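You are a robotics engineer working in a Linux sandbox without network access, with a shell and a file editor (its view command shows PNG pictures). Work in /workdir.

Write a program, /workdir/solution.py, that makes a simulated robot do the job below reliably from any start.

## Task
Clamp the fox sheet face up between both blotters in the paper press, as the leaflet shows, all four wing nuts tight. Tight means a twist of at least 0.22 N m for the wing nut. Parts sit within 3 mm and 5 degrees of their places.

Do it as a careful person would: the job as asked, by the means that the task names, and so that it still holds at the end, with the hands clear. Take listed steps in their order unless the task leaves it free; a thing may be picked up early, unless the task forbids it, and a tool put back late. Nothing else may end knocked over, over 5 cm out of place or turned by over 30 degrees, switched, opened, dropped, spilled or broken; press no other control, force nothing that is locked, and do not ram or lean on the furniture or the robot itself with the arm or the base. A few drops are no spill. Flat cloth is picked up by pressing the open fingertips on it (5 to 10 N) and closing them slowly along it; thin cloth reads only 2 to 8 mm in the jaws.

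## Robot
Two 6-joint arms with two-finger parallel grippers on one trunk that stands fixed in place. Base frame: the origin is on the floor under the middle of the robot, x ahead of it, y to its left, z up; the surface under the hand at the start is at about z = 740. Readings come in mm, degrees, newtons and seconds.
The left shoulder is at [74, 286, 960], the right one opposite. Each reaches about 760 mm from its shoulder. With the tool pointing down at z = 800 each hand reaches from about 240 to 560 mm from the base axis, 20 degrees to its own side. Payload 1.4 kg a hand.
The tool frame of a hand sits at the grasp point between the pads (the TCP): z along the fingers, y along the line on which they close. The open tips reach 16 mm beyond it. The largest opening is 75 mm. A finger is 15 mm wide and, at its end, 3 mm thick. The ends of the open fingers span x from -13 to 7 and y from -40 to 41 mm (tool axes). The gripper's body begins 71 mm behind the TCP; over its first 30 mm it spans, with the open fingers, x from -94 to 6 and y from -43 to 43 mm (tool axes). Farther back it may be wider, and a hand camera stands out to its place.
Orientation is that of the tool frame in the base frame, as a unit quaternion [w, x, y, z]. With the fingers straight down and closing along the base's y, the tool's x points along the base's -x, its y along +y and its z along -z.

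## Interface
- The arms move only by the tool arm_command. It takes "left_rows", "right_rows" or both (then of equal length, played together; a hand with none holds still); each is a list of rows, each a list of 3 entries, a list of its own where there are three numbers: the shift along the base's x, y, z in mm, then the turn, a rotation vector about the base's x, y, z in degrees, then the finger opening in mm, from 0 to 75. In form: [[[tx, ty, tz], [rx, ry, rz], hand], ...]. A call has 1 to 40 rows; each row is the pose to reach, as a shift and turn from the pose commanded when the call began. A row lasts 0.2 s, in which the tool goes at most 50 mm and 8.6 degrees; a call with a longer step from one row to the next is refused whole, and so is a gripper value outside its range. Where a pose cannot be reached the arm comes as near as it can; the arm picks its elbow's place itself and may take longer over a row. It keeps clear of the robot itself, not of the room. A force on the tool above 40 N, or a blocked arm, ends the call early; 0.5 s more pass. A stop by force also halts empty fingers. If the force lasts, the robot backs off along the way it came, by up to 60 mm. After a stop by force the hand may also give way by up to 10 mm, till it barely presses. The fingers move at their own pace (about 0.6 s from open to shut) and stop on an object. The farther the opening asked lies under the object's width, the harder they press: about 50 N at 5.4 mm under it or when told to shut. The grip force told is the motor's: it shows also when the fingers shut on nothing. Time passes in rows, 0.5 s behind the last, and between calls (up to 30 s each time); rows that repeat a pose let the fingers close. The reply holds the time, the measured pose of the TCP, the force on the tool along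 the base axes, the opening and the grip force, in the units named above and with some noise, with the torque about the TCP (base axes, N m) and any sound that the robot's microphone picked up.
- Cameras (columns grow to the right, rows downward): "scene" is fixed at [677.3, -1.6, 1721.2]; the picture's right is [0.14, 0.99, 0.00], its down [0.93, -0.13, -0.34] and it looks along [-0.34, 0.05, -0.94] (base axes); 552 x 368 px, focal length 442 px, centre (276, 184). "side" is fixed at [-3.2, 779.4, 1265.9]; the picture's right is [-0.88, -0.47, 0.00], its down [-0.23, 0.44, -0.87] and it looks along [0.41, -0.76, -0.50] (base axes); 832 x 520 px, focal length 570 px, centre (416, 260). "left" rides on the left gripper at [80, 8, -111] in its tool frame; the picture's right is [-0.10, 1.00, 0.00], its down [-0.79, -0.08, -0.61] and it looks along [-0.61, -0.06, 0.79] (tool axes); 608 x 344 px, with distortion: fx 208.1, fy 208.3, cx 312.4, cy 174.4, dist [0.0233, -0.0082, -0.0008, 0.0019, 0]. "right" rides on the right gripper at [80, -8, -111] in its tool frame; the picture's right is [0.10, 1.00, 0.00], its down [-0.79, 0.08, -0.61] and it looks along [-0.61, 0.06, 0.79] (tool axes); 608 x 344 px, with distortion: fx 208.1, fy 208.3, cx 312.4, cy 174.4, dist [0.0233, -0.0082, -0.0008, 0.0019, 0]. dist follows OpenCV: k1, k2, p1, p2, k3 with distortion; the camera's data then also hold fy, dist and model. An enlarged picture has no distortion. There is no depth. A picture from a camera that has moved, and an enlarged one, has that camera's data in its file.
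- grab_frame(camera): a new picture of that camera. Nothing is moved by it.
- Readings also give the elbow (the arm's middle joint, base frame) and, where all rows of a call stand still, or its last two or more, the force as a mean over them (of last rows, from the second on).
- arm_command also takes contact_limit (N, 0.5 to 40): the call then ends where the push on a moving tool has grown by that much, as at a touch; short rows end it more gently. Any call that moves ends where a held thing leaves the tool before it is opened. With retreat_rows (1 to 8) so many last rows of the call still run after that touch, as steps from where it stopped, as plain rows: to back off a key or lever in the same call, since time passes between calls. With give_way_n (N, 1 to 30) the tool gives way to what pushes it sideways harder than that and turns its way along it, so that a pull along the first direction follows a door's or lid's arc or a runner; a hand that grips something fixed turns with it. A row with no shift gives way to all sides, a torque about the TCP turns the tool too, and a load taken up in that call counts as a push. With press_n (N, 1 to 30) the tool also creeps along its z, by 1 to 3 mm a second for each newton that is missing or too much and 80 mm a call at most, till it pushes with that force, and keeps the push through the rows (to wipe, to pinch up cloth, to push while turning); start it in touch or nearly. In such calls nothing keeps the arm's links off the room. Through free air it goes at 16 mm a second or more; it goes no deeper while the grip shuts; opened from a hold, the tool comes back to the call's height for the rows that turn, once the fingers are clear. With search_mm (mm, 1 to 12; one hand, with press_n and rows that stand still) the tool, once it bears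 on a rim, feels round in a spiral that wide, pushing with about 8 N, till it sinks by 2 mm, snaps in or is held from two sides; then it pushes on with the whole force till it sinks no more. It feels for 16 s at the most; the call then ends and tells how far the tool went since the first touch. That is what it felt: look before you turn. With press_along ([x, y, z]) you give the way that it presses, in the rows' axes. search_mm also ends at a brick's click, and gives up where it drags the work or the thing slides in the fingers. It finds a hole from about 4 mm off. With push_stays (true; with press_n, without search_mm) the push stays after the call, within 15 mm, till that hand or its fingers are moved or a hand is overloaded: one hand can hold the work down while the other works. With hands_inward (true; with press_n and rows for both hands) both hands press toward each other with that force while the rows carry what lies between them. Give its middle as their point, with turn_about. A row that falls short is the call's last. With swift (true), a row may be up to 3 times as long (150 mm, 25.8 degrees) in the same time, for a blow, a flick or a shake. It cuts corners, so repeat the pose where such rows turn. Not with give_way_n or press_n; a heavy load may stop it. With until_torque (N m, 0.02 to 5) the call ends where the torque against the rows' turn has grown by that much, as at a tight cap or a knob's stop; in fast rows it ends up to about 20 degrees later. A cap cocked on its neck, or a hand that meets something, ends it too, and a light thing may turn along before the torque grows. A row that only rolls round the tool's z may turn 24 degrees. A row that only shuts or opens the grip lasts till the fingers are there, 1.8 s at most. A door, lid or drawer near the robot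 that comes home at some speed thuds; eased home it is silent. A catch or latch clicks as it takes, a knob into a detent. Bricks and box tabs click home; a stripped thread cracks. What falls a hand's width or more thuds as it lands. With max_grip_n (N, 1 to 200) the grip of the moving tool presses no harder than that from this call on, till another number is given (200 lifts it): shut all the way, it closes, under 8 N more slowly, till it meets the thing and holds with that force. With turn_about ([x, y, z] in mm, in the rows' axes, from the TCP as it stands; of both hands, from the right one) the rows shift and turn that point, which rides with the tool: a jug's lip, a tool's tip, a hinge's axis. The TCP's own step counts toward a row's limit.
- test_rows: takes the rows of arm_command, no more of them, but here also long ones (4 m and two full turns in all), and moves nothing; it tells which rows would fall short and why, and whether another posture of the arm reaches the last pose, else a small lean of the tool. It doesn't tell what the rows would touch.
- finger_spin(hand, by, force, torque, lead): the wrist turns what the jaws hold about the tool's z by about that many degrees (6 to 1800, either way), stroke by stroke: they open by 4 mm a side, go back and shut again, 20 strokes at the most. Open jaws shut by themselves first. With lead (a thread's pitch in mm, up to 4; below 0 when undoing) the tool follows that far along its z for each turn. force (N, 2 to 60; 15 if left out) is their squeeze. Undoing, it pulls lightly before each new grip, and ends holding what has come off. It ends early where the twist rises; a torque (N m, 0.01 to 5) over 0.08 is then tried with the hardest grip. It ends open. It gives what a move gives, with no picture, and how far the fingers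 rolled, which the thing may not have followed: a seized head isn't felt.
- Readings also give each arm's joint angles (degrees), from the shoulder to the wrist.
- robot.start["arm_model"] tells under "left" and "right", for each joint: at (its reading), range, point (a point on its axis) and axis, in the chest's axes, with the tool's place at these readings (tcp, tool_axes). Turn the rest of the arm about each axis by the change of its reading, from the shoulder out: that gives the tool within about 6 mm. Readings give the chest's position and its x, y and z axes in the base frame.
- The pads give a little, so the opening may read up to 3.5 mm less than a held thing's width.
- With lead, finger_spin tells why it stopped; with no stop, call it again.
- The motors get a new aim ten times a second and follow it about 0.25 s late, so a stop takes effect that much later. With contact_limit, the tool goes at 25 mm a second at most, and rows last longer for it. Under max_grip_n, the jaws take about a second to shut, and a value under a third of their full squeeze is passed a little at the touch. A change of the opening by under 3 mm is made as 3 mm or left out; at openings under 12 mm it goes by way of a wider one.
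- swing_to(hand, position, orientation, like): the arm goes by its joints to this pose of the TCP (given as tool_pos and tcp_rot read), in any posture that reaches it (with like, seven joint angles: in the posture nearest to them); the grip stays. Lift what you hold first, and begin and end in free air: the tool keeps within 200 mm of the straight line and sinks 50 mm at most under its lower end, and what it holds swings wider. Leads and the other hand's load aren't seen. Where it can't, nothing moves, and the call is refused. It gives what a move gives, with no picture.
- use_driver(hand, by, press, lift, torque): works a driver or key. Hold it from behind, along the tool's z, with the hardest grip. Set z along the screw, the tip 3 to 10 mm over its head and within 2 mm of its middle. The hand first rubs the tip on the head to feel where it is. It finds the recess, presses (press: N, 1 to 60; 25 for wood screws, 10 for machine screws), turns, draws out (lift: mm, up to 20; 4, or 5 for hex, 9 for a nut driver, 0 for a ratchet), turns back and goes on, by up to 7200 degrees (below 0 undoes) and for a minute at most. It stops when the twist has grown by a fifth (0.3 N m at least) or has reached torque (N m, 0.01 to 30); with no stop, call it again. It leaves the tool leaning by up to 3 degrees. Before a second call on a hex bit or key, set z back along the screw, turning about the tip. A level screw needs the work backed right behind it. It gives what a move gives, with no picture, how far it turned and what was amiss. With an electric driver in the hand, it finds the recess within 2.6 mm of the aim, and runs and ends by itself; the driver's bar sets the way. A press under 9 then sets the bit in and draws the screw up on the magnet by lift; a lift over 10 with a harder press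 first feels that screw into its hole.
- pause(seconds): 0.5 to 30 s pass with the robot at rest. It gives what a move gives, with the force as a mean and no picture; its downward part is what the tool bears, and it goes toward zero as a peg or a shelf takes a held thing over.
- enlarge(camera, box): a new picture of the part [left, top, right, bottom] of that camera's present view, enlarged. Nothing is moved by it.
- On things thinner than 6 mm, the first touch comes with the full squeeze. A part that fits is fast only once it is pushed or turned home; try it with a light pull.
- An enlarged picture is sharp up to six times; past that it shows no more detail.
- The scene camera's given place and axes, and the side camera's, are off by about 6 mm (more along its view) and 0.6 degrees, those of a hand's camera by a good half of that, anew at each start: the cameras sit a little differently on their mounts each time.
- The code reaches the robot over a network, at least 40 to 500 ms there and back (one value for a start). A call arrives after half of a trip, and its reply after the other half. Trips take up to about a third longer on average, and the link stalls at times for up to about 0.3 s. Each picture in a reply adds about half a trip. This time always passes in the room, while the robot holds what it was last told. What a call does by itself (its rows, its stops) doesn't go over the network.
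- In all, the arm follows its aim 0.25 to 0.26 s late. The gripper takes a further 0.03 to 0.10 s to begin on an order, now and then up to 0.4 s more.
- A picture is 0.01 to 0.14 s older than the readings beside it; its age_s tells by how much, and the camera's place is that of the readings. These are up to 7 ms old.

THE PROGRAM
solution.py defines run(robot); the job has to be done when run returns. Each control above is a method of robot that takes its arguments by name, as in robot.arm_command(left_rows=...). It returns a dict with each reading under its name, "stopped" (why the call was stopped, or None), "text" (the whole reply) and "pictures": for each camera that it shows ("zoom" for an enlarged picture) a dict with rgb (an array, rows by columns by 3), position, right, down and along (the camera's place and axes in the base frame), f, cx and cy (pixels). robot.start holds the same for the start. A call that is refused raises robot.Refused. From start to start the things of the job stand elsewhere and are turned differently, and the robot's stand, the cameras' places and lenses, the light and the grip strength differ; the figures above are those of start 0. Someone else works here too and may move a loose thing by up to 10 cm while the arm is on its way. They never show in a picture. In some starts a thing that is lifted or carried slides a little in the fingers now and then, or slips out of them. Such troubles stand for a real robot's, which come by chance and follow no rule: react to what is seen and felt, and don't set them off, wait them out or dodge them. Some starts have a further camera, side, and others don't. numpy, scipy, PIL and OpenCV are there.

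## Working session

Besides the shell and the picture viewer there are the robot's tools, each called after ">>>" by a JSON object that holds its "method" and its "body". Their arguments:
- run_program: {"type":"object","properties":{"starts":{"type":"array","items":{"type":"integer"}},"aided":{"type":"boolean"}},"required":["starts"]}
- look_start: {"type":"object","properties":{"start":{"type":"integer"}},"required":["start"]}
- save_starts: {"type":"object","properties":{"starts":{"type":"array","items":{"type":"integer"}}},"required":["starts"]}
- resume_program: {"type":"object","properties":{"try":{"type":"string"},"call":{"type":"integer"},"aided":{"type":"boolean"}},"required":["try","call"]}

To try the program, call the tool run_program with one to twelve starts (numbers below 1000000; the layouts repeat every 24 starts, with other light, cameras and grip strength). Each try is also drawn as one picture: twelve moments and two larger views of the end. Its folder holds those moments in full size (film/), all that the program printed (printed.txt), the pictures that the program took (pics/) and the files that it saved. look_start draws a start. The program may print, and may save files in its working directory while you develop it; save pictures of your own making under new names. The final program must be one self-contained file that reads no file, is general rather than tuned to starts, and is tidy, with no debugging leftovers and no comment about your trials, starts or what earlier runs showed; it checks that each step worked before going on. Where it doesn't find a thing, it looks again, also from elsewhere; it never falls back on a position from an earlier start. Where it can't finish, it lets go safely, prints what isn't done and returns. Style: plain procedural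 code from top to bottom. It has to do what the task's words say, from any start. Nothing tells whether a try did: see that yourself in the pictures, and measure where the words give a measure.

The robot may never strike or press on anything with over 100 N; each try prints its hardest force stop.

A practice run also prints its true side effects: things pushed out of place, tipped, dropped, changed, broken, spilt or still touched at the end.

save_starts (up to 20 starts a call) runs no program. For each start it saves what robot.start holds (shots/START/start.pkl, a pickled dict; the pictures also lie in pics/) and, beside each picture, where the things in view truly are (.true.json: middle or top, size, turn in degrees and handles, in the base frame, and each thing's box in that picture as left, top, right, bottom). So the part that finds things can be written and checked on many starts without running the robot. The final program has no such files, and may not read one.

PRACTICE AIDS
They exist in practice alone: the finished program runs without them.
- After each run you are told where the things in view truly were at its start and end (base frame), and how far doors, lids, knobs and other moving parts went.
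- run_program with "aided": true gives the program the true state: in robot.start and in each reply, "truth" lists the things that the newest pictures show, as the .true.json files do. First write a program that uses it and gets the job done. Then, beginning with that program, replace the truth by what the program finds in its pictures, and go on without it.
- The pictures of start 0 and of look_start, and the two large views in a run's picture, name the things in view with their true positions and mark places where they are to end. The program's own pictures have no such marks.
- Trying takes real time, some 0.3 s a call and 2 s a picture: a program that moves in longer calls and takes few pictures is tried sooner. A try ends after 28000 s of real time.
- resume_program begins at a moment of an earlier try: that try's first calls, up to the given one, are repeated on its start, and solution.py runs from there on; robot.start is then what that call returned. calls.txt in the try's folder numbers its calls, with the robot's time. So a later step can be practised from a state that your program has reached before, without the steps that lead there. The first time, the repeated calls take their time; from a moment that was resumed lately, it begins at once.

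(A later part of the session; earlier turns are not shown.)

```bash
cd /workdir && cat src/e_survey.py src/f_cal.py src/g_grip.py
```

```text
# ---------------------------------------------------------------- finding the things

MAP = np.stack(np.meshgrid(np.arange(180, 820, 2.0), np.arange(-600, 820, 2.0), indexing="ij"), -1)
# Where the sheets stand in their rack, in the order in which they are laid.
SLOTS = [(BLOTTER, 2, 67), (FOX, 49, 57.5), (BLOTTER, -48, 67)]


def new_part(kind, T, state="loose"):
    return SimpleNamespace(kind=kind, T=T, state=state, offset=np.zeros(3))


def box_of(part):
    return part.T @ flat(*part.kind.middle), part.kind.half


def stud_foot(i):
    return apply(job.base, STUDS[i])


def obstacles():
    """Boxes (pose, half sizes) round everything that the arms must keep clear of."""
    if not job.surveyed:
        return {"unknown": (flat(750, 0, 750), (500, 1200, 130))}
    boxes = {"trunk": (np.eye(4), TRUNK),
             "table": (job.board @ flat(200, 0, -58), (410, 1200, 50)),
             "board": (job.board @ flat(0, 0, -20), (*BOARD, 20)),
             "leaflet": (job.board @ pose(rot(Y, 31), [255, 60, 120]), (6, 270, 165)),
             "shirts": (job.board @ flat(100, -850, 40), (250, 380, 60)),
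             "base": (job.base @ flat(0, 0, -11), (*PRESS, 11)),
             "rack": (job.rack @ flat(0, 0, 14), (50, 70, 14))}
    for i, stud in enumerate(STUDS):
        boxes["stud%d" % i] = (job.base @ flat(*stud + STUD_HEIGHT / 2 * Z), (4, 4, STUD_HEIGHT / 2))
    if job.plate.state != "held":
        boxes["plate"] = (job.plate.T @ flat(0, 0, PLATE_THICK / 2), (*PRESS, PLATE_THICK / 2))
        boxes["handle"] = (job.plate.T @ flat(0, 0, HANDLE_TOP / 2), (*HANDLE, HANDLE_TOP / 2))
    for part in job.sheets + job.washers + job.nuts:
        if part.state != "held":
            boxes[name_of(part)] = box_of(part)
    return boxes


def name_of(part):
    return "handle" if part is job.plate else "part%d" % id(part)


def map_points(z):
    return np.dstack([MAP, np.full(MAP.shape[:2], z)])


def top_down(view, z):
    """The view drawn as a map of the level z, and which of the map's cells it shows."""
    return sample(view.image, project(view, map_points(z))), in_sight(view, map_points(z))


def masked_mean(values, mask, kernel):
    total, weight = (cv2.filter2D(a.astype("f4"), -1, kernel.astype("f4"), borderType=cv2.BORDER_CONSTANT)
                     for a in (values * mask, mask))
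    return total / np.maximum(weight, 0.5 * kernel.sum())


def peaks(score, apart, count):
    """Map cells of the highest scores, at least so many mm apart."""
    score, cells = score.copy(), []
    for _ in range(count):
        cell = np.unravel_index(score.argmax(), score.shape)
        if score[cell] > 0:
            cells.append(cell)
        score[np.linalg.norm(MAP - MAP[cell], axis=2) < apart] = 0
    return cells


def rectangles(evidence, half, z, yaws, allowed, count):
    """Poses of the rectangles that best match a map of evidence for (1) and against (-1) them."""
    reach = 2 * int(np.hypot(*half) / 2) + 20
    offsets = np.stack(np.meshgrid(*[np.arange(-reach, reach + 1, 2.0)] * 2, indexing="ij"), -1)
    scores = []
    for yaw in yaws:
        beyond = (np.abs(offsets @ rot(Z, yaw)[:2, :2]) - half).max(-1)
        kernel = np.where(beyond < 0, 1, -1.0 * (beyond < 18)).astype("f4")
        scores.append(cv2.filter2D(evidence.astype("f4"), -1, kernel, borderType=cv2.BORDER_CONSTANT))
    scores = np.array(scores)
    return [flat(*MAP[cell], z, yaws[scores[:, cell[0], cell[1]].argmax()])
            for cell in peaks(scores.max(0) * allowed, 150, count)]


def over_board(points, margin):
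    return (np.abs(apply(inv(job.board), points)[..., :2]) < np.add(BOARD, margin)).all(-1)


def find_board(view):
    image, shown = top_down(view, BOARD_Z)
    bare = shown & (woody(image) < 0.2) & (bluish(image) < 0.2) & (image[..., 1] > 30)
    near = (np.abs(MAP - [490, 100]) < [200, 350]).all(-1)
    table, board = np.percentile(greenness(image)[bare & near], [15, 85])
    evidence = (2 * ramp(greenness(image), table, board) - 1) * bare
    boards = rectangles(evidence, BOARD, BOARD_Z, np.arange(-8, 8.1, 1), near, 1)
    if not boards:
        raise Trouble("the drawing board was not found")
    rim = [along_sides(corners(BOARD), 40) + (green_inside,)]
    job.board = fit(view, boards[0], rim, [10, 10, 0.01, 0.01, 0.01, 2], [6, 4, 2])[0]


def wooden_rectangles(view):
    image, shown = top_down(view, 762)
    wood = np.maximum(woody(image), bluish(image) * (job.sheets[0].state == "laid"))
    evidence = (2 * wood - 1) * shown * (apply(inv(job.board), map_points(762))[..., 0] > -BOARD[0] - 25)
    return rectangles(evidence, PRESS, 762, np.arange(0, 180, 5), over_board(map_points(762), 60), 3)


def whole_board(margin):
    return apply(job.board, corners(np.add(BOARD, margin)))


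def locate_base(view, guess, reach):
    return locate(view, BASE, swivelled(guess, (0, -4, 4)), reach, [30, 30, 30, 5, 5, 5])


def locate_plate(view, guess, reach):
    """The plate as it lies like the guess, or tilted from that where this fits clearly better."""
    guesses = nudged(best_overlaps(view, PLATE, swivelled(guess, (0, -4, 4)), reach)[0])
    level, level_fit = best_fit(view, PLATE, guesses, 5, [30, 30, 3, 0.3, 0.3, 5], 0.94)
    tilted, tilted_fit = best_fit(view, PLATE, [level] + guesses, 5, [30, 30, 4, 3, 3, 5], max(0.85, level_fit - 0.02))
    return (tilted, tilted_fit) if tilted_fit > level_fit + 0.03 else (level, level_fit)


def find_base(view):
    for T in wooden_rectangles(view):
        close = scene_view(apply(T, corners(PRESS)), 35)
        base, found = locate_base(close, levelled(T, BASE_Z), 30)
        show("base", close, T[:3, 3], found)  # DEV
        if found > 0.6:
            return base
    return None


def find_plate(view):
    """The plate on the board or, once it is laid, on the press."""
    laid = job.plate.state == "laid"
    for T in wooden_rectangles(view):
        if laid or np.linalg.norm((T - job.base)[:2, 3]) > 120:
            close = scene_view(apply(T, corners(PRESS)), 35)
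            plate, found = locate_plate(close, levelled(T, job.plate.T[2, 3] if laid else BOARD_Z), 30)
            show("plate", close, T[:3, 3], found)  # DEV
            if found > 0.55:
                return plate
    return None


def slot_pose(rack, index):
    kind, y, z = SLOTS[index]
    return rack @ pose(rot(X, 2 if kind is FOX else -2) @ np.c_[-X, Z, Y], [0, y, z])


def find_rack(view):
    """Finds the rack by the blotters that stand in it; returns its pose or None."""
    standing = [i for i in (0, 2) if job.sheets[i].state == "racked"]
    blotters = make_kind([apply(slot_pose(np.eye(4), i), BLOTTER.body[0]) for i in standing], bluish, blue_inside, 5)
    image, shown = top_down(view, 830)
    allowed = shown & over_board(map_points(830), 30) & (box_distance(job.base, (*PRESS, 99), map_points(830)) > 30)
    for cell in peaks(cv2.GaussianBlur((bluish(image) * allowed).astype("f4"), (0, 0), 20), 100, 2):
        guesses = [flat(*MAP[cell], BOARD_Z, yaw) @ flat(*-blotters.middle * [1, 1, 0]) for yaw in range(-24, 25, 4)]
        close = scene_view(apply(guesses[6], np.vstack(blotters.body)), 45)
        rack, found = locate(close, blotters, guesses, 45, [30, 30, 2, 1, 1, 5])
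        show("rack", close, rack[:3, 3], heading(rack[:3, 0]), found)  # DEV
        if found > 0.35:
            return levelled(rack, BOARD_Z)
    return None


def hidden_by_things(view, z, on_plate):
    """Which cells of the map of the level z are covered by the large things or hidden behind them."""
    bodies = [apply(job.plate.T, PLATE.body[1]), apply(job.rack, block((70, 70), 0, 28))]
    bodies += [apply(sheet.T, sheet.kind.body[0]) for sheet in job.sheets if sheet.state == "racked"]
    bodies += [apply(job.base, cylinder(20, 0, 45) + stud) for stud in STUDS]
    bodies += [] if on_plate else [apply(job.base, BASE.body[0]), apply(job.plate.T, PLATE.body[0])]
    mask = np.zeros(view.image.shape[:2], "u1")
    for body in bodies + view.screens:
        if apply(inv(view.T), body)[:, 2].min() > 20:
            cv2.fillConvexPoly(mask, cv2.convexHull(project(view, body).astype("i4")), 1)
    return sample(mask.astype("f4"), project(view, map_points(z))) > 0.1


def over_plate(points):
    return (np.abs(apply(inv(job.plate.T), points)[..., :2]) < PRESS).all(-1)


def floor_at(points, margin=0):
    """The height of what bears things at these points, with the board grown by the margin."""
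    level = np.where(over_board(points, margin), BOARD_Z, TABLE_Z)
    return np.where(over_plate(points), job.plate.T[2, 3] + PLATE_THICK, level)


def resting(kind, R, point, level):
    """The pose of a part that is turned as R and rests on the level with its middle over the point."""
    T = pose(R, point - R @ kind.middle)
    return shifted(T, (level - apply(T, np.vstack(kind.body))[:, 2].min()) * Z)


def resting_poses(kind, point):
    """Groups of the ways in which a nut or a washer can lie at this place, the likeliest first."""
    levels = sorted({float(floor_at(point, margin)) for margin in (-14, 14)}, reverse=True)
    if kind is NUT:
        return [[resting(kind, rot(Z, yaw) @ rot(X, -tilt), point, level)
                 for tilt in tilts for yaw in range(0, 360 if tilt % 180 else 180, 15)]
                for level in levels for tilts in ((0, 90), (121, 180))]
    poses = [resting(kind, np.eye(3), point, level) for level in levels]
    local = apply(inv(job.board), point)
    for axis in np.flatnonzero(np.abs(np.abs(local[:2]) - BOARD) < 14):
        across = np.cross(Z, job.board[:3, axis] * np.sign(local[axis]))
        poses += [pose(rot(across, tilt), [*point[:2], BOARD_Z + 1.5]) for tilt in (22, 40)]
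    return [poses]


def locate_small(view, kind, point, reach, likely=()):
    """The pose of a nut or a washer near the point, and how well it fits both the view and what it rests on.

    A hand's camera knows its own height less well than the fixed one.
    """
    def rated(guess, spread):
        T, found = best_fit(view, kind, [guess], 1 + reach / 6, spread)
        body = apply(T, np.vstack(kind.body))
        sunk, floating = (floor_at(body, -3) - body[:, 2]).max(), (body[:, 2] - floor_at(body, 3)).min()
        return T, found - 0.3 * ramp(max(sunk, floating) - doubt, 0, 4)

    give = 4 if kind is NUT else 2 if floor_at(point, -14) == floor_at(point, 14) else 10
    best, doubt = (None, -1.0), 3 if view.T[2, 3] > 1400 else 12
    for guesses in [likely] * bool(likely) + resting_poses(kind, point):
        for guess in best_overlaps(view, kind, guesses, reach)[:4] + guesses[:1]:
            T, found = rated(guess, [20, 20, 1.5, give, give, 15])
            best = (T, found) if found > best[1] + 0.03 else best
            if best[1] > 0.85:
                break
        if best[1] > 0.85:
            break
    else:
        leaning, found = rated(best[0], [20, 20, 3, 20, 20, 15])
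        best = (leaning, found) if found > best[1] + 0.12 else best
    fit(view, best[0], kind, [0.01] * 6, [2])  # DEV
    return best


def find_small(view, look, kind, parts, on_plate=False):
    """Adds to the parts the loose nuts or washers that the view shows, each confirmed by a closer look."""
    z = job.plate.T[2, 3] + PLATE_THICK + 6 if on_plate else BOARD_Z + 6
    image, shown = top_down(view, z)
    shown &= ~hidden_by_things(view, z, on_plate) & (over_plate(map_points(z)) == on_plate)
    radius = np.hypot(*np.mgrid[-30:31:2, -30:31:2])
    inner = 10 if kind is WASHER else 14
    values = kind.likeness(image)
    score = (masked_mean(values, shown, radius < inner)
             - masked_mean(values, shown, (radius > inner + 4) & (radius < inner + 12)))
    if kind is WASHER and not on_plate:
        score *= 1 - ramp(cv2.blur(brassy(image).astype("f4"), (9, 9)), 0.05, 0.2)
    local = apply(inv(job.board), map_points(z))
    allowed = shown & over_board(map_points(z), 130) & (local[..., 0] > -BOARD[0] - 45) & (local[..., 0] < BOARD[0] + 22)
    for cell in peaks((score - 0.08) * allowed, 20, 14):
        if len(parts) == 4:
            break
        if any(np.linalg.norm(MAP[cell] - box_of(part)[0][:2, 3]) < 14 for part in parts):
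            continue
        point = np.r_[MAP[cell], z]
        close = look(point, 35)
        T, found = locate_small(close, kind, point, 14)
        show("small", close, MAP[cell], score[cell], T[:3, 3], tilt_of(T), found)  # DEV
        if found > 0.55 and all(np.linalg.norm(T[:3, 3] - part.T[:3, 3]) > 12 for part in parts):
            parts.append(new_part(kind, T))


def viewpoints():
    """Wide views of the board, each with a way to look closer: from the fixed camera, then from the hands."""
    for _ in range(2):
        yield scene_view(whole_board(100), 0), scene_view
    for arm, y in ((job.arms[0], 430), (job.arms[0], 130), (job.arms[1], -130), (job.arms[1], -330)):
        if not arm.held:
            travel(arm, pose(pointing_down(0, -20), [370, y, 960]), 75)
            yield hand_view(arm, whole_board(100), 0), lambda points, pad: hand_view(arm, points, pad)
            park(arm)


def search(finder, name):
    for view, _ in viewpoints():
        T = finder(view)
        if T is not None:
            return T
    raise Trouble("the %s was not found" % name)


def search_small(kind, parts, everywhere):
    """Finds the loose washers or nuts anew."""
    parts[:] = [part for part in parts if part.state != "loose"]
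    for view, look in viewpoints():
        for on_plate in (False, True):
            if len(parts) < 4:
                find_small(view, look, kind, parts, on_plate)
        if len(parts) == 4 or not everywhere:
            return


def press_parts():
    return [part for part in job.sheets + [job.plate] + job.washers + job.nuts if part.state in ("laid", "on")]


def press_is_at(base):
    """Notes a new place of the base and of all that is on it; the base looks the same from both ends."""
    base = base @ flat(0, 0, 0, 180 * (base[:3, 0] @ job.base[:3, 0] < 0))
    for part in press_parts():
        part.T = base @ inv(job.base) @ part.T
    job.base = base


def level_camera():
    """Finds the board and the base, and corrects the fixed camera so that the base is level and at its height."""
    find_board(scene_view(map_points(BOARD_Z)[::30, ::30], 0))
    base = search(find_base, "press base")
    job.base = levelled(base, BASE_Z)
    job.scene_pose = job.base @ inv(base) @ job.scene_pose
    find_board(scene_view(whole_board(100), 0))


def survey():
    """Finds all the things where they are now."""
    for arm in job.arms:
        park(arm)
    if job.base is None:
        level_camera()
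    elif job.plate.state == "laid":
        plate = levelled(search(find_plate, "press"), BASE_Z)
        press_is_at(plate)
    else:
        press_is_at(levelled(search(find_base, "press base"), BASE_Z))
    if job.plate.state == "loose":
        job.plate.T = search(find_plate, "plate")
    if job.sheets[2].state == "racked":
        job.rack = search(find_rack, "rack of sheets")
    for i, sheet in enumerate(job.sheets):
        sheet.T = slot_pose(job.rack, i) if sheet.state == "racked" else sheet.T
    if job.closed:
        check_studs()
    search_small(WASHER, job.washers, job.plate.state == "laid")
    search_small(NUT, job.nuts, job.plate.state == "laid")
    job.surveyed = True


# ---------------------------------------------------------------- calibration

def finger_edges():
    """The outlines of the fully open fingers as the hand's camera sees them."""
    rim = np.array([[5, 17.8, -35], [5.5, 7.45, -11.4], [5.5, 2.55, 15.5], [5.5, 0, 15.5],
                    [-5.8, -0.2, 16], [-30, 0.5, -11]]) + 37.5 * Y
    P, D = along_sides(rim, 7, closed=False)
    return [(P, D, dark_inside), (P * [1, -1, 1], D * [-1, 1, -1], dark_inside)]


def calibration_poses(arm):
    """A few widely different postures from which the hand's camera sees the press base."""
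    options = []
    for distance in (240, 310, 380, 450):
        for yaw, lean, sway in itertools.product(range(-150, 151, 25), (-15, 5, 25), (-30, -15, 0, 15, 30)):
            R = rot(X, sway) @ pointing_down(yaw, lean)
            sight = R @ [-0.45, 0, 0.89]
            T = pose(R, job.base[:3, 3] - distance * sight - R @ arm.mount[:3, 3])
            q, room = joints_for(arm, T)
            if sight[2] < -0.58 and room > 4 and clearance(arm_balls(arm, q, 75)) > 45:
                options.append((q, T))
        if distance > 300 and len(options) > 20:
            break
    if len(options) < 5:
        raise Trouble("the %s hand cannot look at the press base" % arm.name)
    scale = np.array([1, 1, 1, 1.5, 1.5, 0.6])
    chosen = [min(options, key=lambda o: o[0][5])]
    while len(chosen) < 5:
        chosen.append(max(options, key=lambda o: min(np.linalg.norm((o[0] - c[0]) * scale) for c in chosen)))
    return sorted(chosen, key=lambda o: o[0][5])


def solve_errors(arm, sightings, mounts):
    """Fits the arm's errors to where its camera truly was, and to where that sees the fingertips."""
    tips = np.median([apply(inv(M), [0, 0, 10]) for M in mounts], axis=0) if mounts else None

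    def misses(errors):
        arm.errors = errors
        mount = camera_mount(arm)
        terms = [between(true_pose(arm, q, play), camera @ inv(mount)) / ([0.8] * 3 + [0.15] * 3)
                 for q, play, camera in sightings]
        if mounts:
            terms.append((apply(mount, tips) - [0, 0, 10]) / 0.05)
        return np.concatenate(terms + [errors / ERROR_SPREAD])

    result = least_squares(misses, arm.errors, x_scale=ERROR_SPREAD, loss="soft_l1", f_scale=3, ftol=1e-4)
    arm.errors = result.x
    log("cal", arm.name, len(sightings), len(mounts), result.x, "rms", np.sqrt(np.mean(result.fun ** 2)))  # DEV


def calibrate(arm):
    sightings, mounts = [], []
    fingertips = [[6, 45, 16], [6, -45, 16], [6, 55, -30], [6, -55, -30]]
    for q, T in calibration_poses(arm):
        travel(arm, T if joints_for(arm, T)[1] > 0 else true_pose(arm, q), 75)
        note(job.robot.pause(seconds=0.5))
        view = hand_view(arm, np.vstack([apply(job.base, corners(PRESS)), apply(tool_pose(arm), fingertips)]), 15)
        seen, found = locate_base(view, job.base, 55)
        show("cal", view, found)  # DEV
        if found > 0.5:
            sightings.append((arm.q, arm.play, job.base @ inv(seen) @ view.T))
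        view.T, view.screens = arm.mount, []
        seen, found = fit(view, np.eye(4), finger_edges(), [6, 6, 6, 0.3, 0.3, 0.3], [16, 10, 6, 3, 2])
        log("tips", between(np.eye(4), seen), found)  # DEV
        if found > 0.7:
            mounts.append(inv(seen) @ arm.mount)
        if len(sightings) == 1:
            solve_errors(arm, sightings, mounts)
    if len(sightings) < 3 or not mounts:
        raise Trouble("the %s hand's camera could not be calibrated" % arm.name)
    solve_errors(arm, sightings, mounts)
    arm.calibrated = True


# ---------------------------------------------------------------- taking and holding

TIP_CORNERS = np.array([[6.0, 0, 17], [-5.5, 0, 17]])


def tips_round(point, R, level):
    """The tool pose with the very ends of the fingers round the point and down on the level."""
    T = pose(R, point - R @ [0.3 + 4 * -R[2, 0], 0, 13])
    return shifted(T, (level - apply(T, TIP_CORNERS)[:, 2].min()) * Z)


def room_along(arm, poses):
    return min(joints_for(arm, T)[1] for T in poses)


def off_trunk(arm, q, opening):
    """The room between the trunk and a hand that bears down at q, going by the readings as the robot itself does."""
    balls = tool_balls(shifted(forward(arm, q), -10 * Z), opening)
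    return (box_distance(np.eye(4), TRUNK, balls[:, :3]) - balls[:, 3]).min()


def room_for(arm, T, opening, skip, load=None, lift=45):
    """How much room to spare the hand has at T and above it; the fingers' ends may be on the surface."""
    q, room = joints_for(arm, T)
    if room > 1:
        room = min(room, joints_for(arm, shifted(T, lift * Z))[1] + 1)
    if room <= 1:
        return room - 1
    balls = arm_balls(arm, q, opening, load)
    ends = np.linalg.norm(balls[:, :3] - apply(T, 17 * Z), axis=1) < opening / 2 + 22
    floors = ("table", "board", "base", "plate")
    return min(room - 1, clearance(balls[~ends], skip) - 5, 2 * clearance(balls[ends], tuple(skip) + floors) - 3,
               4 * clearance(balls[ends] + [0, 0, 7, 0], skip) - 6, off_trunk(arm, q, opening))


def look_at(arm, part, reach):
    """Finds a washer or a nut anew with the hand's camera; tells whether it lies about as was thought."""
    view = hand_view(arm, apply(part.T, np.vstack(part.kind.body)), max(reach, 10) + 4)
    T, found = locate_small(view, part.kind, apply(part.T, part.kind.middle), reach, [part.T])
    show("look", view, between(part.T, T), found, guess=part.T)  # DEV
    if found < 0.5:
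        raise Trouble("a part is not where it was seen")
    change, part.T = between(part.T, T), T
    return np.linalg.norm(change[:3]) < 16 and np.linalg.norm(change[3:]) < 20


def rise(arm, height, speed=15):
    return glide(arm, shifted(tool_pose(arm), height * Z), speed=speed)


def push(arm, shift, speed=4):
    """Shifts the commanded pose, whatever the tool meets: the soft arm then presses or drags."""
    count = int(np.linalg.norm(shift) / speed) + 1
    return checked(send(arm, [shifted(arm.command, shift * (i + 1) / count) for i in range(count)]))


def bear_down(arm, T, depth=4):
    """Goes straight to T and on downward until the soft arm rests lightly on what is there."""
    checked(glide(arm, T, shifted(T, -depth * Z), speed=7))
    for _ in range(4):
        before = tool_pose(arm)[2, 3]
        if before > T[2, 3] - depth + 3.5 and arm.force[2] > 2.5:
            return
        push(arm, -3 * Z)
        log("bear", tool_pose(arm)[2, 3] - T[2, 3], arm.force)  # DEV
        if before - tool_pose(arm)[2, 3] < 0.6:
            return


def take_hold(arm, part, width, slack=3.5):
    """Shuts the fingers on a part and notes how it lies in the hand."""
    gap = fingers(arm, 0)
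    log("gap", gap, width)  # DEV
    if not width - slack - 1 < gap < width + 1.5:
        raise Trouble("the fingers did not close on the part as they should")
    arm.held, arm.hold, part.state = part, inv(tool_pose(arm)) @ part.T, "held"
    carry(arm, arm.hold)


def carry(arm, hold):
    half = arm.held.kind.half
    step = max(8, half.max() / 4)
    points = box_points(np.maximum(half - 3, 0), step) + arm.held.kind.middle
    arm.hold, arm.load = hold, np.c_[apply(hold, points), np.full(len(points), 3.0)]


def holder_of(part):
    return next(arm for arm in job.arms if arm.held is part)


def let_go(arm, opening, state="loose"):
    fingers(arm, opening)
    if arm.held:
        arm.held.T, arm.held.state = tool_pose(arm) @ arm.hold, state
    arm.held = arm.hold = arm.load = None
```

```bash
cd /workdir && cat src/h_sheets.py src/i_plate.py
```

```text
# ---------------------------------------------------------------- sheets

SHEET_OPENING, SHEET_BITE, SLIDING_OPENING = 26, 28, 14
# Let go at this tilt, a sheet is neither drawn along by the finger nor pushed away by it.
NEUTRAL_TILT = 36
# How far the command lies below a sheet that is slid; the lowest one drags the most.
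SLIDING_DEPTH = (10, 7, 7)
# The upper blotter is laid this much short, on the fox sheet, so that its edge cannot catch that sheet's edge.
LAID_SHORT = (0, 0, 16)
# How far from its middle, on the mean, a sliding sheet rubs on what lies under it.
RUB_RADIUS = 55


def stack_height(count):
    return sum(2 * sheet.kind.half[2] for sheet in job.sheets[:count])


def sheet_places(index):
    """The poses in which the sheet may be laid on the base; a blotter may lie either way up."""
    kind = job.sheets[index].kind
    return [job.base @ flat(0, 0, stack_height(index) + kind.half[2], yaw) @ pose(rot(Y, flip), LAID_SHORT[index] * Y)
            for yaw in (0, 180) for flip in ((0,) if kind is FOX else (0, 180))]


def propped(place, kind, tilt):
    """The sheet with its far edge at its place and its held edge raised."""
    return turned(place, apply(place, -kind.half[1] * Y), unit(np.cross(place[:3, 1], Z)), tilt)


def sheet_grip(kind, side, lean):
    """The tool in the sheet's axes, holding the middle of its top edge."""
    R = np.c_[side * X, side * Z, -Y] @ rot(Y, -lean)
    return pose(R, (kind.half[1] - SHEET_BITE) * Y - R @ (16 * Z))


def easing_down(place, kind, hold, tilt):
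    """The opening, and the tool poses, in which the lower finger lets the sheet's edge sink and leaves it."""
    R = (propped(place, kind, tilt) @ inv(hold))[:3, :3]
    width, back, up_finger = 2 * kind.half[1], place[:3, 1], propped(place, kind, tilt)[:3, 1]
    last = np.degrees((15 + 12 * up_finger[2]) / width)
    opening = min(74, 2 * width * np.sin(np.radians(tilt - last - 2)))
    first = tilt - np.degrees(np.arcsin(opening / 2 / width))
    tip = [0, -np.sign(R[2, 1]) * opening / 2, 16]
    bite = kind.half[1] - apply(inv(hold), 16 * Z)[1]
    edges = [(apply(propped(place, kind, a), kind.half[1] * Y), depth)
             for a, depth in zip(np.linspace(first, last, 4), np.linspace(bite - 6, 12, 4))]
    poses = [pose(R, edge - depth * up_finger - R @ tip) for edge, depth in edges[1:]]
    return opening, poses + [shifted(poses[-1], 22 * back), shifted(poses[-1], 22 * back + 30 * Z)]


def plan_laying(arm, index, grip):
    """The rating, the place and the tilt for each way to lay a sheet that is held so."""
    kind, options = job.sheets[index].kind, []
    skip = [name_of(other) for other in job.sheets[:index + 1]]
    for place in sheet_places(index):
        for tilt in sorted(range(28, 70, 4), key=lambda tilt: abs(tilt - NEUTRAL_TILT)):
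            held = propped(place, kind, tilt) @ grip
            opening, poses = easing_down(place, kind, inv(grip), tilt)
            room = room_along(arm, [held, shifted(held, 30 * Z)] + poses)
            if (room > 2 and posture_ok(arm, held, 4, 8, skip)
                    and all(posture_ok(arm, T, opening, 8, skip + ["base"]) for T in poses[2:])):
                options.append((min(room, 8) - abs(tilt - NEUTRAL_TILT), place, tilt))
                break
    return options


def plan_sheet(index):
    """The arm and the grip that lay this sheet best, with room to spare."""
    sheet, options = job.sheets[index], []
    skip = [name_of(other) for other in job.sheets[:index + 1]]
    for arm, side, lean in itertools.product(job.arms, (1, -1), (-12, 0, 12, 24, 36)):
        grip = sheet_grip(sheet.kind, side, lean)
        room = room_along(arm, [sheet.T @ grip, shifted(sheet.T @ grip, 50 * Z)])
        if room > 2 and posture_ok(arm, sheet.T @ grip, SHEET_OPENING, 6, skip):
            options += [(rating + min(room - 8, 0) - abs(lean) / 4 - 2 * arm.side + whim(), arm, grip)
                        for rating, _, _ in plan_laying(arm, index, grip)]
    if not options:
        raise Trouble("no hand can bring the sheet to the press")
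    return max(options, key=lambda o: o[0])[1:]


def take_sheet(arm, sheet, grip):
    above = shifted(sheet.T @ grip, 50 * Z)
    beside = shifted(above, 55 * sheet.T[:3, 2])
    travel(arm, beside if posture_ok(arm, beside, SHEET_OPENING, 10) else above, SHEET_OPENING)
    view = hand_view(arm, apply(sheet.T, sheet.kind.body[0]), 15)
    view.screens.append(apply(sheet.T, block((56, 18), 0, 12) - (sheet.kind.half[1] - 9) * Y))
    guesses = [shifted(sheet.T, aside * sheet.T[:3, 2]) for aside in (0, 5, -5, 10, -10)]
    T, found = best_fit(view, sheet.kind, guesses, 5, [6, 6, 2, 1, 0.7, 3])
    show("sheet", view, between(sheet.T, T), found)  # DEV
    if found < 0.4:
        raise Trouble("a sheet is not where it was seen")
    sheet.T = T
    checked(glide(arm, shifted(T @ grip, 50 * Z), shifted(T @ grip, 38 * Z)))
    settle(arm, shifted(T @ grip, 38 * Z), 2.5)
    checked(glide(arm, T @ grip, speed=10))
    settle(arm, T @ grip, 1.2)
    take_hold(arm, sheet, 2 * sheet.kind.half[2])
    checked(rise(arm, 50, 12))


def see_held_sheet(arm):
    """Measures how the sheet lies in the hand; along its line of sight the camera tells little."""
    sheet, expected = arm.held, tool_pose(arm) @ arm.hold
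    view = scene_view(apply(expected, sheet.kind.body[0]), 25)
    guesses = [expected @ flat(0, slid, 0) for slid in (0, -8, -16)]
    T, found = best_fit(view, sheet.kind, guesses, 6, [5, 5, 0.02, 1, 1, 3])
    show("held", view, between(expected, T), found)  # DEV
    if found < 0.45:
        raise Trouble("the sheet is not in the hand as it was")
    sight = unit(T[:3, 3] - view.T[:3, 3])
    off_plane = (T[:3, 3] - expected[:3, 3]) @ expected[:3, 2]
    carry(arm, inv(tool_pose(arm)) @ shifted(T, -0.7 * sight * off_plane / (sight @ expected[:3, 2])))


def check_base(arm):
    """Makes sure with the fixed camera that the base, as far as it shows, still stands where it did."""
    view = scene_view(apply(job.base, corners(PRESS)), 15)
    view.screens += [apply(tool_pose(arm) @ arm.hold, piece) for piece in arm.held.kind.body]
    rim = make_kind(BASE.body, woody, any_edge, 8, BASE.marks)
    T, found = fit(view, job.base, rim, [3, 3, 0.02, 0.02, 0.02, 1], [8, 5, 3])
    show("base", view, between(job.base, T), found)  # DEV
    if found < 0.25 or np.linalg.norm(between(job.base, T)) > 3.5:
        raise Trouble("the base is not where it was")


def lay_sheet(arm, index):
    """Holds the sheet's far edge just over its line, lets the near edge down and draws the finger out."""
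    sheet, options = arm.held, plan_laying(arm, index, inv(arm.hold))
    if not options:
        raise Trouble("the hand cannot lay the sheet as it holds it")
    _, place, tilt = max(options, key=lambda o: o[0])
    log("PLAN", arm.name, tilt, inv(arm.hold)[:3, 2])  # DEV
    wanted = propped(place, sheet.kind, tilt)
    travel(arm, shifted(wanted, 30 * Z) @ inv(arm.hold))
    see_held_sheet(arm)
    check_base(arm)
    T = shifted(wanted, 11 * Z) @ inv(arm.hold)
    checked(glide(arm, T, speed=10))
    settle(arm, T, 1.2, 3)
    see_held_sheet(arm)
    checked(glide(arm, shifted(wanted, 2.5 * Z) @ inv(arm.hold), speed=4))
    log("touch", between(wanted, tool_pose(arm) @ arm.hold), arm.force)  # DEV
    opening, poses = easing_down(place, sheet.kind, arm.hold, tilt)
    let_go(arm, opening, "laid")
    sheet.T = place
    checked(glide(arm, *poses, speed=10))
    park(arm)


def rough_offset(view, index):
    """About where a laid blotter is, by the blue that it shows; blue over the lower one's margin tells nothing."""
    image, shown = top_down(view, BASE_Z)
    if index:
        lower, fox = (box_distance(sheet.T, (*sheet.kind.half[:2], 99), map_points(BASE_Z)) for sheet in job.sheets[:2])
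        shown &= (lower > 1) | (fox < -1)
    yaws, near = heading(job.base[:3, 0]) + np.arange(-24, 25, 2), np.linalg.norm(MAP - job.base[:2, 3], axis=2) < 80
    for T in rectangles((2 * bluish(image) - 1) * shown, BLOTTER.half[:2], BASE_Z, yaws, near, 1):
        T = inv(job.base) @ T
        return np.r_[T[:2, 3], heading(T[:3, 0])]
    raise Trouble("a sheet is not on the base")


def without_wood(view):
    """The view with the base's wood, its shades and its outline evenly light, and with what is blue dark."""
    wood = sample(view.image, project(view, apply(job.base, along_sides(corners(np.subtract(PRESS, 6)), 20)[0])))
    blue = view.image[..., 2:] - view.image[..., :1] * np.percentile(wood[:, 2] / (wood[:, 0] + 1), 35)
    return SimpleNamespace(**{**vars(view), "image": np.clip(120 - blue, 0, 120).repeat(3, 2).astype("f4")})


def sheet_offset(index, afresh):
    """How far a laid sheet is from its place, in the base's axes: shift in x and y, and turn.

    The upper blotter shows a clear edge only where it juts over the lower one, elsewhere a faint shade.
    """
    sheet = job.sheets[index]
    level = job.base @ flat(0, 0, stack_height(index + 1) - sheet.kind.half[2])
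    view = scene_view(apply(level, corners(sheet.kind.half)), 35)
    reach = 24 if afresh and sheet.kind is FOX else 7
    if afresh and sheet.kind is BLOTTER:
        sheet.offset = rough_offset(view, index)
        log("rough", sheet.offset)  # DEV
    P, D = along_sides(corners(sheet.kind.half), 30)
    normals = np.cross(D, Z)
    levers = np.c_[normals[:, :2], np.radians(np.cross(P, normals)[:, 2])]
    shown = in_sight(view, apply(level, P)) & uncovered(view.T[:3, 3], apply(level, P), view.screens, 4)

    def seen(view, rule):
        expected, span = level @ flat(*sheet.offset[:2], 0, sheet.offset[2]), reach * pixels_per_mm(view, level)
        spots, _, strength = find_edges(view, expected, P, D, rule, span)
        job.last_fit = view, spots, strength * shown, strength * shown  # DEV
        jut = ((apply(inv(level), back_project(view, spots, level[2, 3])) - P) * normals).sum(1)
        return jut, strength * shown / max(shown.sum(), 40)

    clear_jut, clear = seen(view, blue_outside) if sheet.kind is FOX else seen(without_wood(view), dark_inside)
    faint_jut, faint = seen(view, shaded_outside) if index == 2 else (0, 0 * clear)
    beneath = levers @ job.sheets[0].offset if index == 2 else -99
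    best = sheet.offset
    for step, count in ((1, reach), (0.15, 8)):
        shifts = np.arange(-count, count + 1) * step
        trials = best + np.array(list(itertools.product(shifts, shifts, np.arange(-8, 9) * step * 0.6)))
        juts = trials @ levers.T
        score = (np.exp(-((np.maximum(juts, beneath) - clear_jut) / (0.6 + step)) ** 2 / 2) @ clear
                 + (np.exp(-((juts - faint_jut) / (0.6 + step)) ** 2 / 2) * (juts < beneath - 1)) @ faint / 2)
        best = trials[np.argmax(score - 0.002 * np.linalg.norm(trials - sheet.offset, axis=1))]
    show("laid", view, index, best, score.max(), shown.sum())  # DEV
    if score.max() < 0.3:
        raise Trouble("a sheet is not on the base")
    sheet.offset, sheet.T = best, level @ flat(*best[:2], 0, best[2])
    return best


def amiss(offset):
    """The shift of a sheet with this offset, and as much of its turn, in radians, as is worth correcting."""
    return offset * [1, 1, 0], np.radians(offset[2] - np.clip(offset[2], -1.5, 1.5))


def way_home(offset, spot):
    """The shift that takes a spot of a sheet with this offset to where the spot belongs."""
    shift, turn = amiss(offset)
    return -shift - turn * np.cross(Z, spot)


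def left_askew(offset, spot):
    """How many mm the sheet is still out of place, by its turn about the spot, when that spot is drawn home."""
    shift, turn = amiss(offset)
    return abs(RUB_RADIUS ** 2 * turn - np.cross(spot, shift)[2]) / np.hypot(RUB_RADIUS, np.linalg.norm(spot))


def sliding_poses(sheet, spot):
    """The rating, the arm and the tool pose of each way to put the fingertips on the spot; hiding the outline counts against it."""
    skip = [name_of(other) for other in job.sheets if other.state == "laid"]
    outline = apply(sheet.T, along_sides(corners(sheet.kind.half), 8)[0])
    point, shift = apply(sheet.T, spot + sheet.kind.half[2] * Z), job.base[:3, :3] @ way_home(sheet.offset, spot)
    for arm, lean, turn in itertools.product(job.arms, (0, 8, 16, 24), range(-100, 101, 25)):
        outward = unit((point - arm.root) * [1, 1, 0])
        R = rot(np.cross(outward, Z), lean) @ pointing_down(heading(outward) + turn)
        T = tips_round(point, R, point[2])
        q, room = joints_for(arm, T)
        room = min(room, joints_for(arm, shifted(T, shift + 20 * unit(shift)))[1])
        if room > 4 and room_for(arm, T, SLIDING_OPENING, skip, lift=25) > 0:
            shown = uncovered(job.scene_pose[:3, 3], outline, arm_bodies(arm, q), 4).reshape(2, 2, -1)
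            yield (min(room, 15) - lean / 3 - 20 * abs(R[2, 1]) + 2 * shown.sum((0, 2)).min()
                   - np.linalg.norm(point - arm.root) / 20 + whim(), arm, T)


def plan_sliding(sheet):
    """The spot, the arm and the tool pose with which a laid sheet is best drawn to its place."""
    spots = np.array(list(itertools.product((-50, -25, 0, 25, 50), (-34, -17, 0, 17, 34), [0])), float)
    options, tried = [], 0
    for spot in sorted(spots, key=lambda spot: left_askew(sheet.offset, spot)):
        poses = list(sliding_poses(sheet, spot))
        options += [(rating - 7 * max(0.7, left_askew(sheet.offset, spot)), spot, arm, T) for rating, arm, T in poses]
        tried += bool(poses)
        if tried == 8:
            break
    if not options:
        raise Trouble("no hand can reach a sheet that is out of place")
    return max(options, key=lambda o: o[0])[1:]


def urge(arm, change):
    """Changes the commanded joint angles by that much."""
    return checked(send(arm, joint_rows(arm, [inverse(arm, arm.command)[0] + change], 1.5)))


def slide_sheet(index):
    """Presses the fingertips on a laid sheet and draws it toward its place under the fixed camera.

    The pull is raised until the sheet follows; the wrist, which hardly sticks, draws it over the last bit.
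    """
    sheet = job.sheets[index]
    spot, arm, T = plan_sliding(sheet)
    home = job.base[:3, :3] @ way_home(sheet.offset, spot)
    way = unit(home)
    log("slide with", arm.name, spot[:2], left_askew(sheet.offset, spot), T[:3, 2], sheet.offset)  # DEV
    travel(arm, shifted(T, 18 * Z), SLIDING_OPENING)
    bear_down(arm, T, 2)
    checked(glide(arm, shifted(tool_pose(arm), -SLIDING_DEPTH[index] * Z), speed=4))
    end, pulling = tool_pose(arm)[:3, 3] + home, False
    trace = []  # DEV
    for _ in range(40):
        before, home = home, job.base[:3, :3] @ way_home(sheet_offset(index, False), spot)
        trace.append("%.1f/%.1f" % (home @ way, np.cross(way, home)[2]))  # DEV
        if home @ way < 0.4 or (tool_pose(arm)[:3, 3] + home - end) @ way > 14:
            break
        pulling, left = pulling or (before - home) @ way > 0.4, np.linalg.norm(home)
        if not pulling:
            urge(arm, SOFTNESS * (np.degrees(levers(arm, arm.q)) @ way) * np.clip(left / 12, 0.2, 0.5) / 1000)
        elif left > 7:
            push(arm, min(4, left / 3) * unit(home), 1.5)
        else:
            urge(arm, wrist_step(arm, np.clip(left / 2, 0.9, 2) * unit(home)[:2]))
        trace[-1] += "p" if not pulling else "a" if left > 7 else "w"  # DEV
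    log("slid", " ".join(trace), sheet.offset, (tool_pose(arm)[:3, 3] + home - end) @ way)  # DEV
    checked(send(arm, [shifted(forward(arm, arm.q), -4 * Z)]))
    checked(rise(arm, 25, 8))
    park(arm)


def true_up(index):
    """Measures a laid sheet and slides it to its place where that is needed."""
    for shift, turn in ((1.2, 2.5), (1.2, 2.8), (1.2, 3), (1.5, 3), (1.5, 3.2), (1.8, 3.4), (2.1, 3.6), (2.4, 3.8)):
        offset = sheet_offset(index, True)
        if np.hypot(*offset[:2]) < shift and abs(offset[2]) < turn:
            return
        slide_sheet(index)
        rel("blotter", "fox sheet")  # DEV
    raise Trouble("a sheet could not be brought to its place")


def stack_sheets():
    for index, sheet in enumerate(job.sheets):
        if sheet.state == "racked":
            arm, grip = plan_sheet(index)
            take_sheet(arm, sheet, grip)
        if sheet.state == "held":
            lay_sheet(holder_of(sheet), index)
            rel("blotter", "fox sheet"); snapshot("laid%d" % index)  # DEV
        if index == job.stacked:
            true_up(index)
            if index == 1:
                sheet_offset(0, False)
            job.stacked += 1
    rel("blotter", "fox sheet"); snapshot("sheets")  # DEV


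# ---------------------------------------------------------------- plate

HANDLE_OPENING, PLATE_WEIGHT = 50, 3.6


def plate_place():
    return job.base @ flat(0, 0, stack_height(3))


def handle_grips():
    """Tool poses in the plate's axes that hold the handle over the middle, each with its lean."""
    grips = []
    for yaw, lean in itertools.product((0, 180), range(-20, 51, 5)):
        R = pointing_down(yaw, lean)
        T = pose(R, 27 * Z - R @ [-2, 0, 5])
        grips.append((shifted(T, max(0, PLATE_THICK + 4 - apply(T, TIP_CORNERS)[:, 2].min()) * Z), lean))
    return grips


def plan_plate():
    """The arm and the grip with which the plate can be both taken and laid."""
    options = []
    for arm, (grip, lean), yaw in itertools.product(job.arms, handle_grips(), (0, 180)):
        place = plate_place() @ flat(0, 0, 0, yaw)
        ends = [job.plate.T @ grip, place @ grip]
        room = room_along(arm, ends + [shifted(T, 75 * Z) for T in ends])
        if room > 1 and all(posture_ok(arm, T, HANDLE_OPENING, 1, ["handle", "plate"]) for T in ends):
            options.append((min(room, 18) - abs(lean) / 4 + whim(), arm, grip))
    if not options:
        raise Trouble("no hand can bring the plate to the press")
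    log("plate room", max(o[0] for o in options))  # DEV
    return max(options, key=lambda o: o[0])[1:]


def take_handle(arm, grip):
    travel(arm, shifted(job.plate.T @ grip, 45 * Z), HANDLE_OPENING)
    view = hand_view(arm, apply(job.plate.T, corners(PRESS)), 30)
    seen, found = locate_plate(view, job.plate.T, 20)
    show("plate", view, between(job.plate.T, seen), found)  # DEV
    if found < 0.45:
        raise Trouble("the plate is not where it was seen")
    job.plate.T = seen
    settle(arm, shifted(seen @ grip, 45 * Z), 3)
    checked(glide(arm, seen @ grip, speed=10))
    settle(arm, seen @ grip, 1.5)
    take_hold(arm, job.plate, 2 * HANDLE[1])


def see_plate_in_hand(arm):
    """Measures with the hand's camera how the plate hangs in the fingers."""
    expected = tool_pose(arm) @ arm.hold
    view = hand_view(arm, apply(expected, corners(PRESS)), 20)
    guesses = [turned(expected, tool_pose(arm)[:3, 3], expected[:3, 1], a) for a in (0, 3, -3, 7, -7)]
    T, found = best_fit(view, PLATE, guesses, 4, [3, 3, 3, 3, 3, 1])
    show("inhand", view, between(expected, T), found)  # DEV
    if found < 0.45:
        raise Trouble("the plate is not in the hand as it was")
    carry(arm, inv(tool_pose(arm)) @ T)


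def see_held_plate(arm, reach):
    """Measures with the fixed camera where the plate hangs over the base."""
    expected = tool_pose(arm) @ arm.hold
    view = scene_view(apply(expected, corners(PRESS)), 25)
    T, found = best_fit(view, PLATE, nudged(expected), reach, [10, 10, 0.02, 0.02, 0.02, 3], 0.88)
    show("plate", view, between(expected, T), found)  # DEV
    if found < 0.45:
        raise Trouble("the plate is not in the hand as it was")
    carry(arm, inv(tool_pose(arm)) @ T)


def wiggle(arm, radius, twist, sink, rows=16):
    """Circles the commanded pose outward and back to the middle, turning to and fro and sinking."""
    commands = []
    for i in range(1, rows + 1):
        size, phase = np.sin(np.pi * i / rows), i * np.pi / 3
        shift = [size * radius * np.cos(phase), size * radius * np.sin(phase), -sink * min(1, 2 * i / rows)]
        commands.append(twisted(arm.command, np.r_[shift, 0, 0, size * twist * np.sin(0.63 * phase)]))
    return checked(send(arm, commands))


def height_over(arm, place):
    return (tool_pose(arm) @ arm.hold)[2, 3] - place[2, 3]


def lower_plate(arm, place, aside):
    """Brings the plate's holes over the studs, aiming aside by that much, and lets it down; tells whether it went on."""
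    tips = STUD_HEIGHT - stack_height(3)
    above = shifted(place, [*aside, tips + 6])
    see_plate_in_hand(arm)
    for _ in range(4):
        settle(arm, above @ inv(arm.hold), 0.8, 4)
        see_held_plate(arm, 5)
        off = between(tool_pose(arm) @ arm.hold, above)
        log("hover", off, arm.sag)  # DEV
        if np.hypot(*off[:2]) < 0.9 and abs(off[5]) < 0.4:
            break
    rel("press plate")  # DEV
    checked(rise(arm, tips - 6 - height_over(arm, place), 3))
    log("lower", height_over(arm, place) - tips, between(place, tool_pose(arm) @ arm.hold), arm.force)  # DEV
    wiggle(arm, 3, 0.75, 5)
    log("lower", height_over(arm, place) - tips, between(place, tool_pose(arm) @ arm.hold), arm.force)  # DEV
    if height_over(arm, place) > tips - 7:
        rel("press plate")  # DEV
        checked(glide(arm, shifted(above, 5 * Z) @ inv(arm.hold), speed=5))
        return False
    arm.burden = 0 * Z
    push(arm, -(height_over(arm, place) + 12) * Z, 3)
    for _ in range(4):
        before = height_over(arm, place)
        wiggle(arm, 2, 0.5, 5, 8)
        if before - height_over(arm, place) < 0.7:
            see_plate_in_hand(arm)
            log("seat", before, height_over(arm, place), arm.force)  # DEV
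            if height_over(arm, place) < 4.5:
                return True
    arm.burden = -PLATE_WEIGHT * Z
    checked(glide(arm, shifted(above, 5 * Z) @ inv(arm.hold), speed=5))
    return False


def take_plate():
    arm, grip = plan_plate()
    log("PLAN", arm.name, grip[:3, 2])  # DEV
    take_handle(arm, grip)
    arm.burden = -PLATE_WEIGHT * Z
    lifted = shifted(tool_pose(arm), 70 * Z)
    checked(glide(arm, lifted, speed=10))
    settle(arm, lifted, 4)
    see_plate_in_hand(arm)


def put_plate_back(arm):
    """Sets the held plate down where it was taken."""
    T = levelled(job.plate.T, job.plate.T[2, 3]) @ inv(arm.hold)
    if between(T, tool_pose(arm))[2] > 10:
        travel(arm, shifted(T, 50 * Z), speed=30)
    checked(glide(arm, T, speed=6))
    arm.burden, arm.sag = 0 * Z, np.zeros(6)
    bear_down(arm, T, 2)
    let_go(arm, HANDLE_OPENING)


def lay_plate():
    if job.closed:
        return
    take_plate()
    arm = holder_of(job.plate)
    place = max((plate_place() @ flat(0, 0, 0, yaw) for yaw in (0, 180)),
                key=lambda place: room_along(arm, [shifted(place, z * Z) @ inv(arm.hold) for z in (0, 60)]))
    travel(arm, shifted(place, 60 * Z) @ inv(arm.hold), speed=30)
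    see_held_plate(arm, 12)
    checked(glide(arm, shifted(place, 40 * Z) @ inv(arm.hold), speed=8))
    if not any(lower_plate(arm, place, aside) for aside in ((0, 0), (0, 0), (-1.5, 0), (1.5, 0), (0, 1.5), (0, -1.5))):
        raise Trouble("the plate does not go on the studs")
    arm.sag = np.zeros(6)
    checked(send(arm, [forward(arm, arm.q)]))
    let_go(arm, HANDLE_OPENING, "laid")
    job.plate.T, job.closed = place, True
    checked(rise(arm, 45))
    park(arm)
    rel("blotter", "press plate"); snapshot("plate")  # DEV
```

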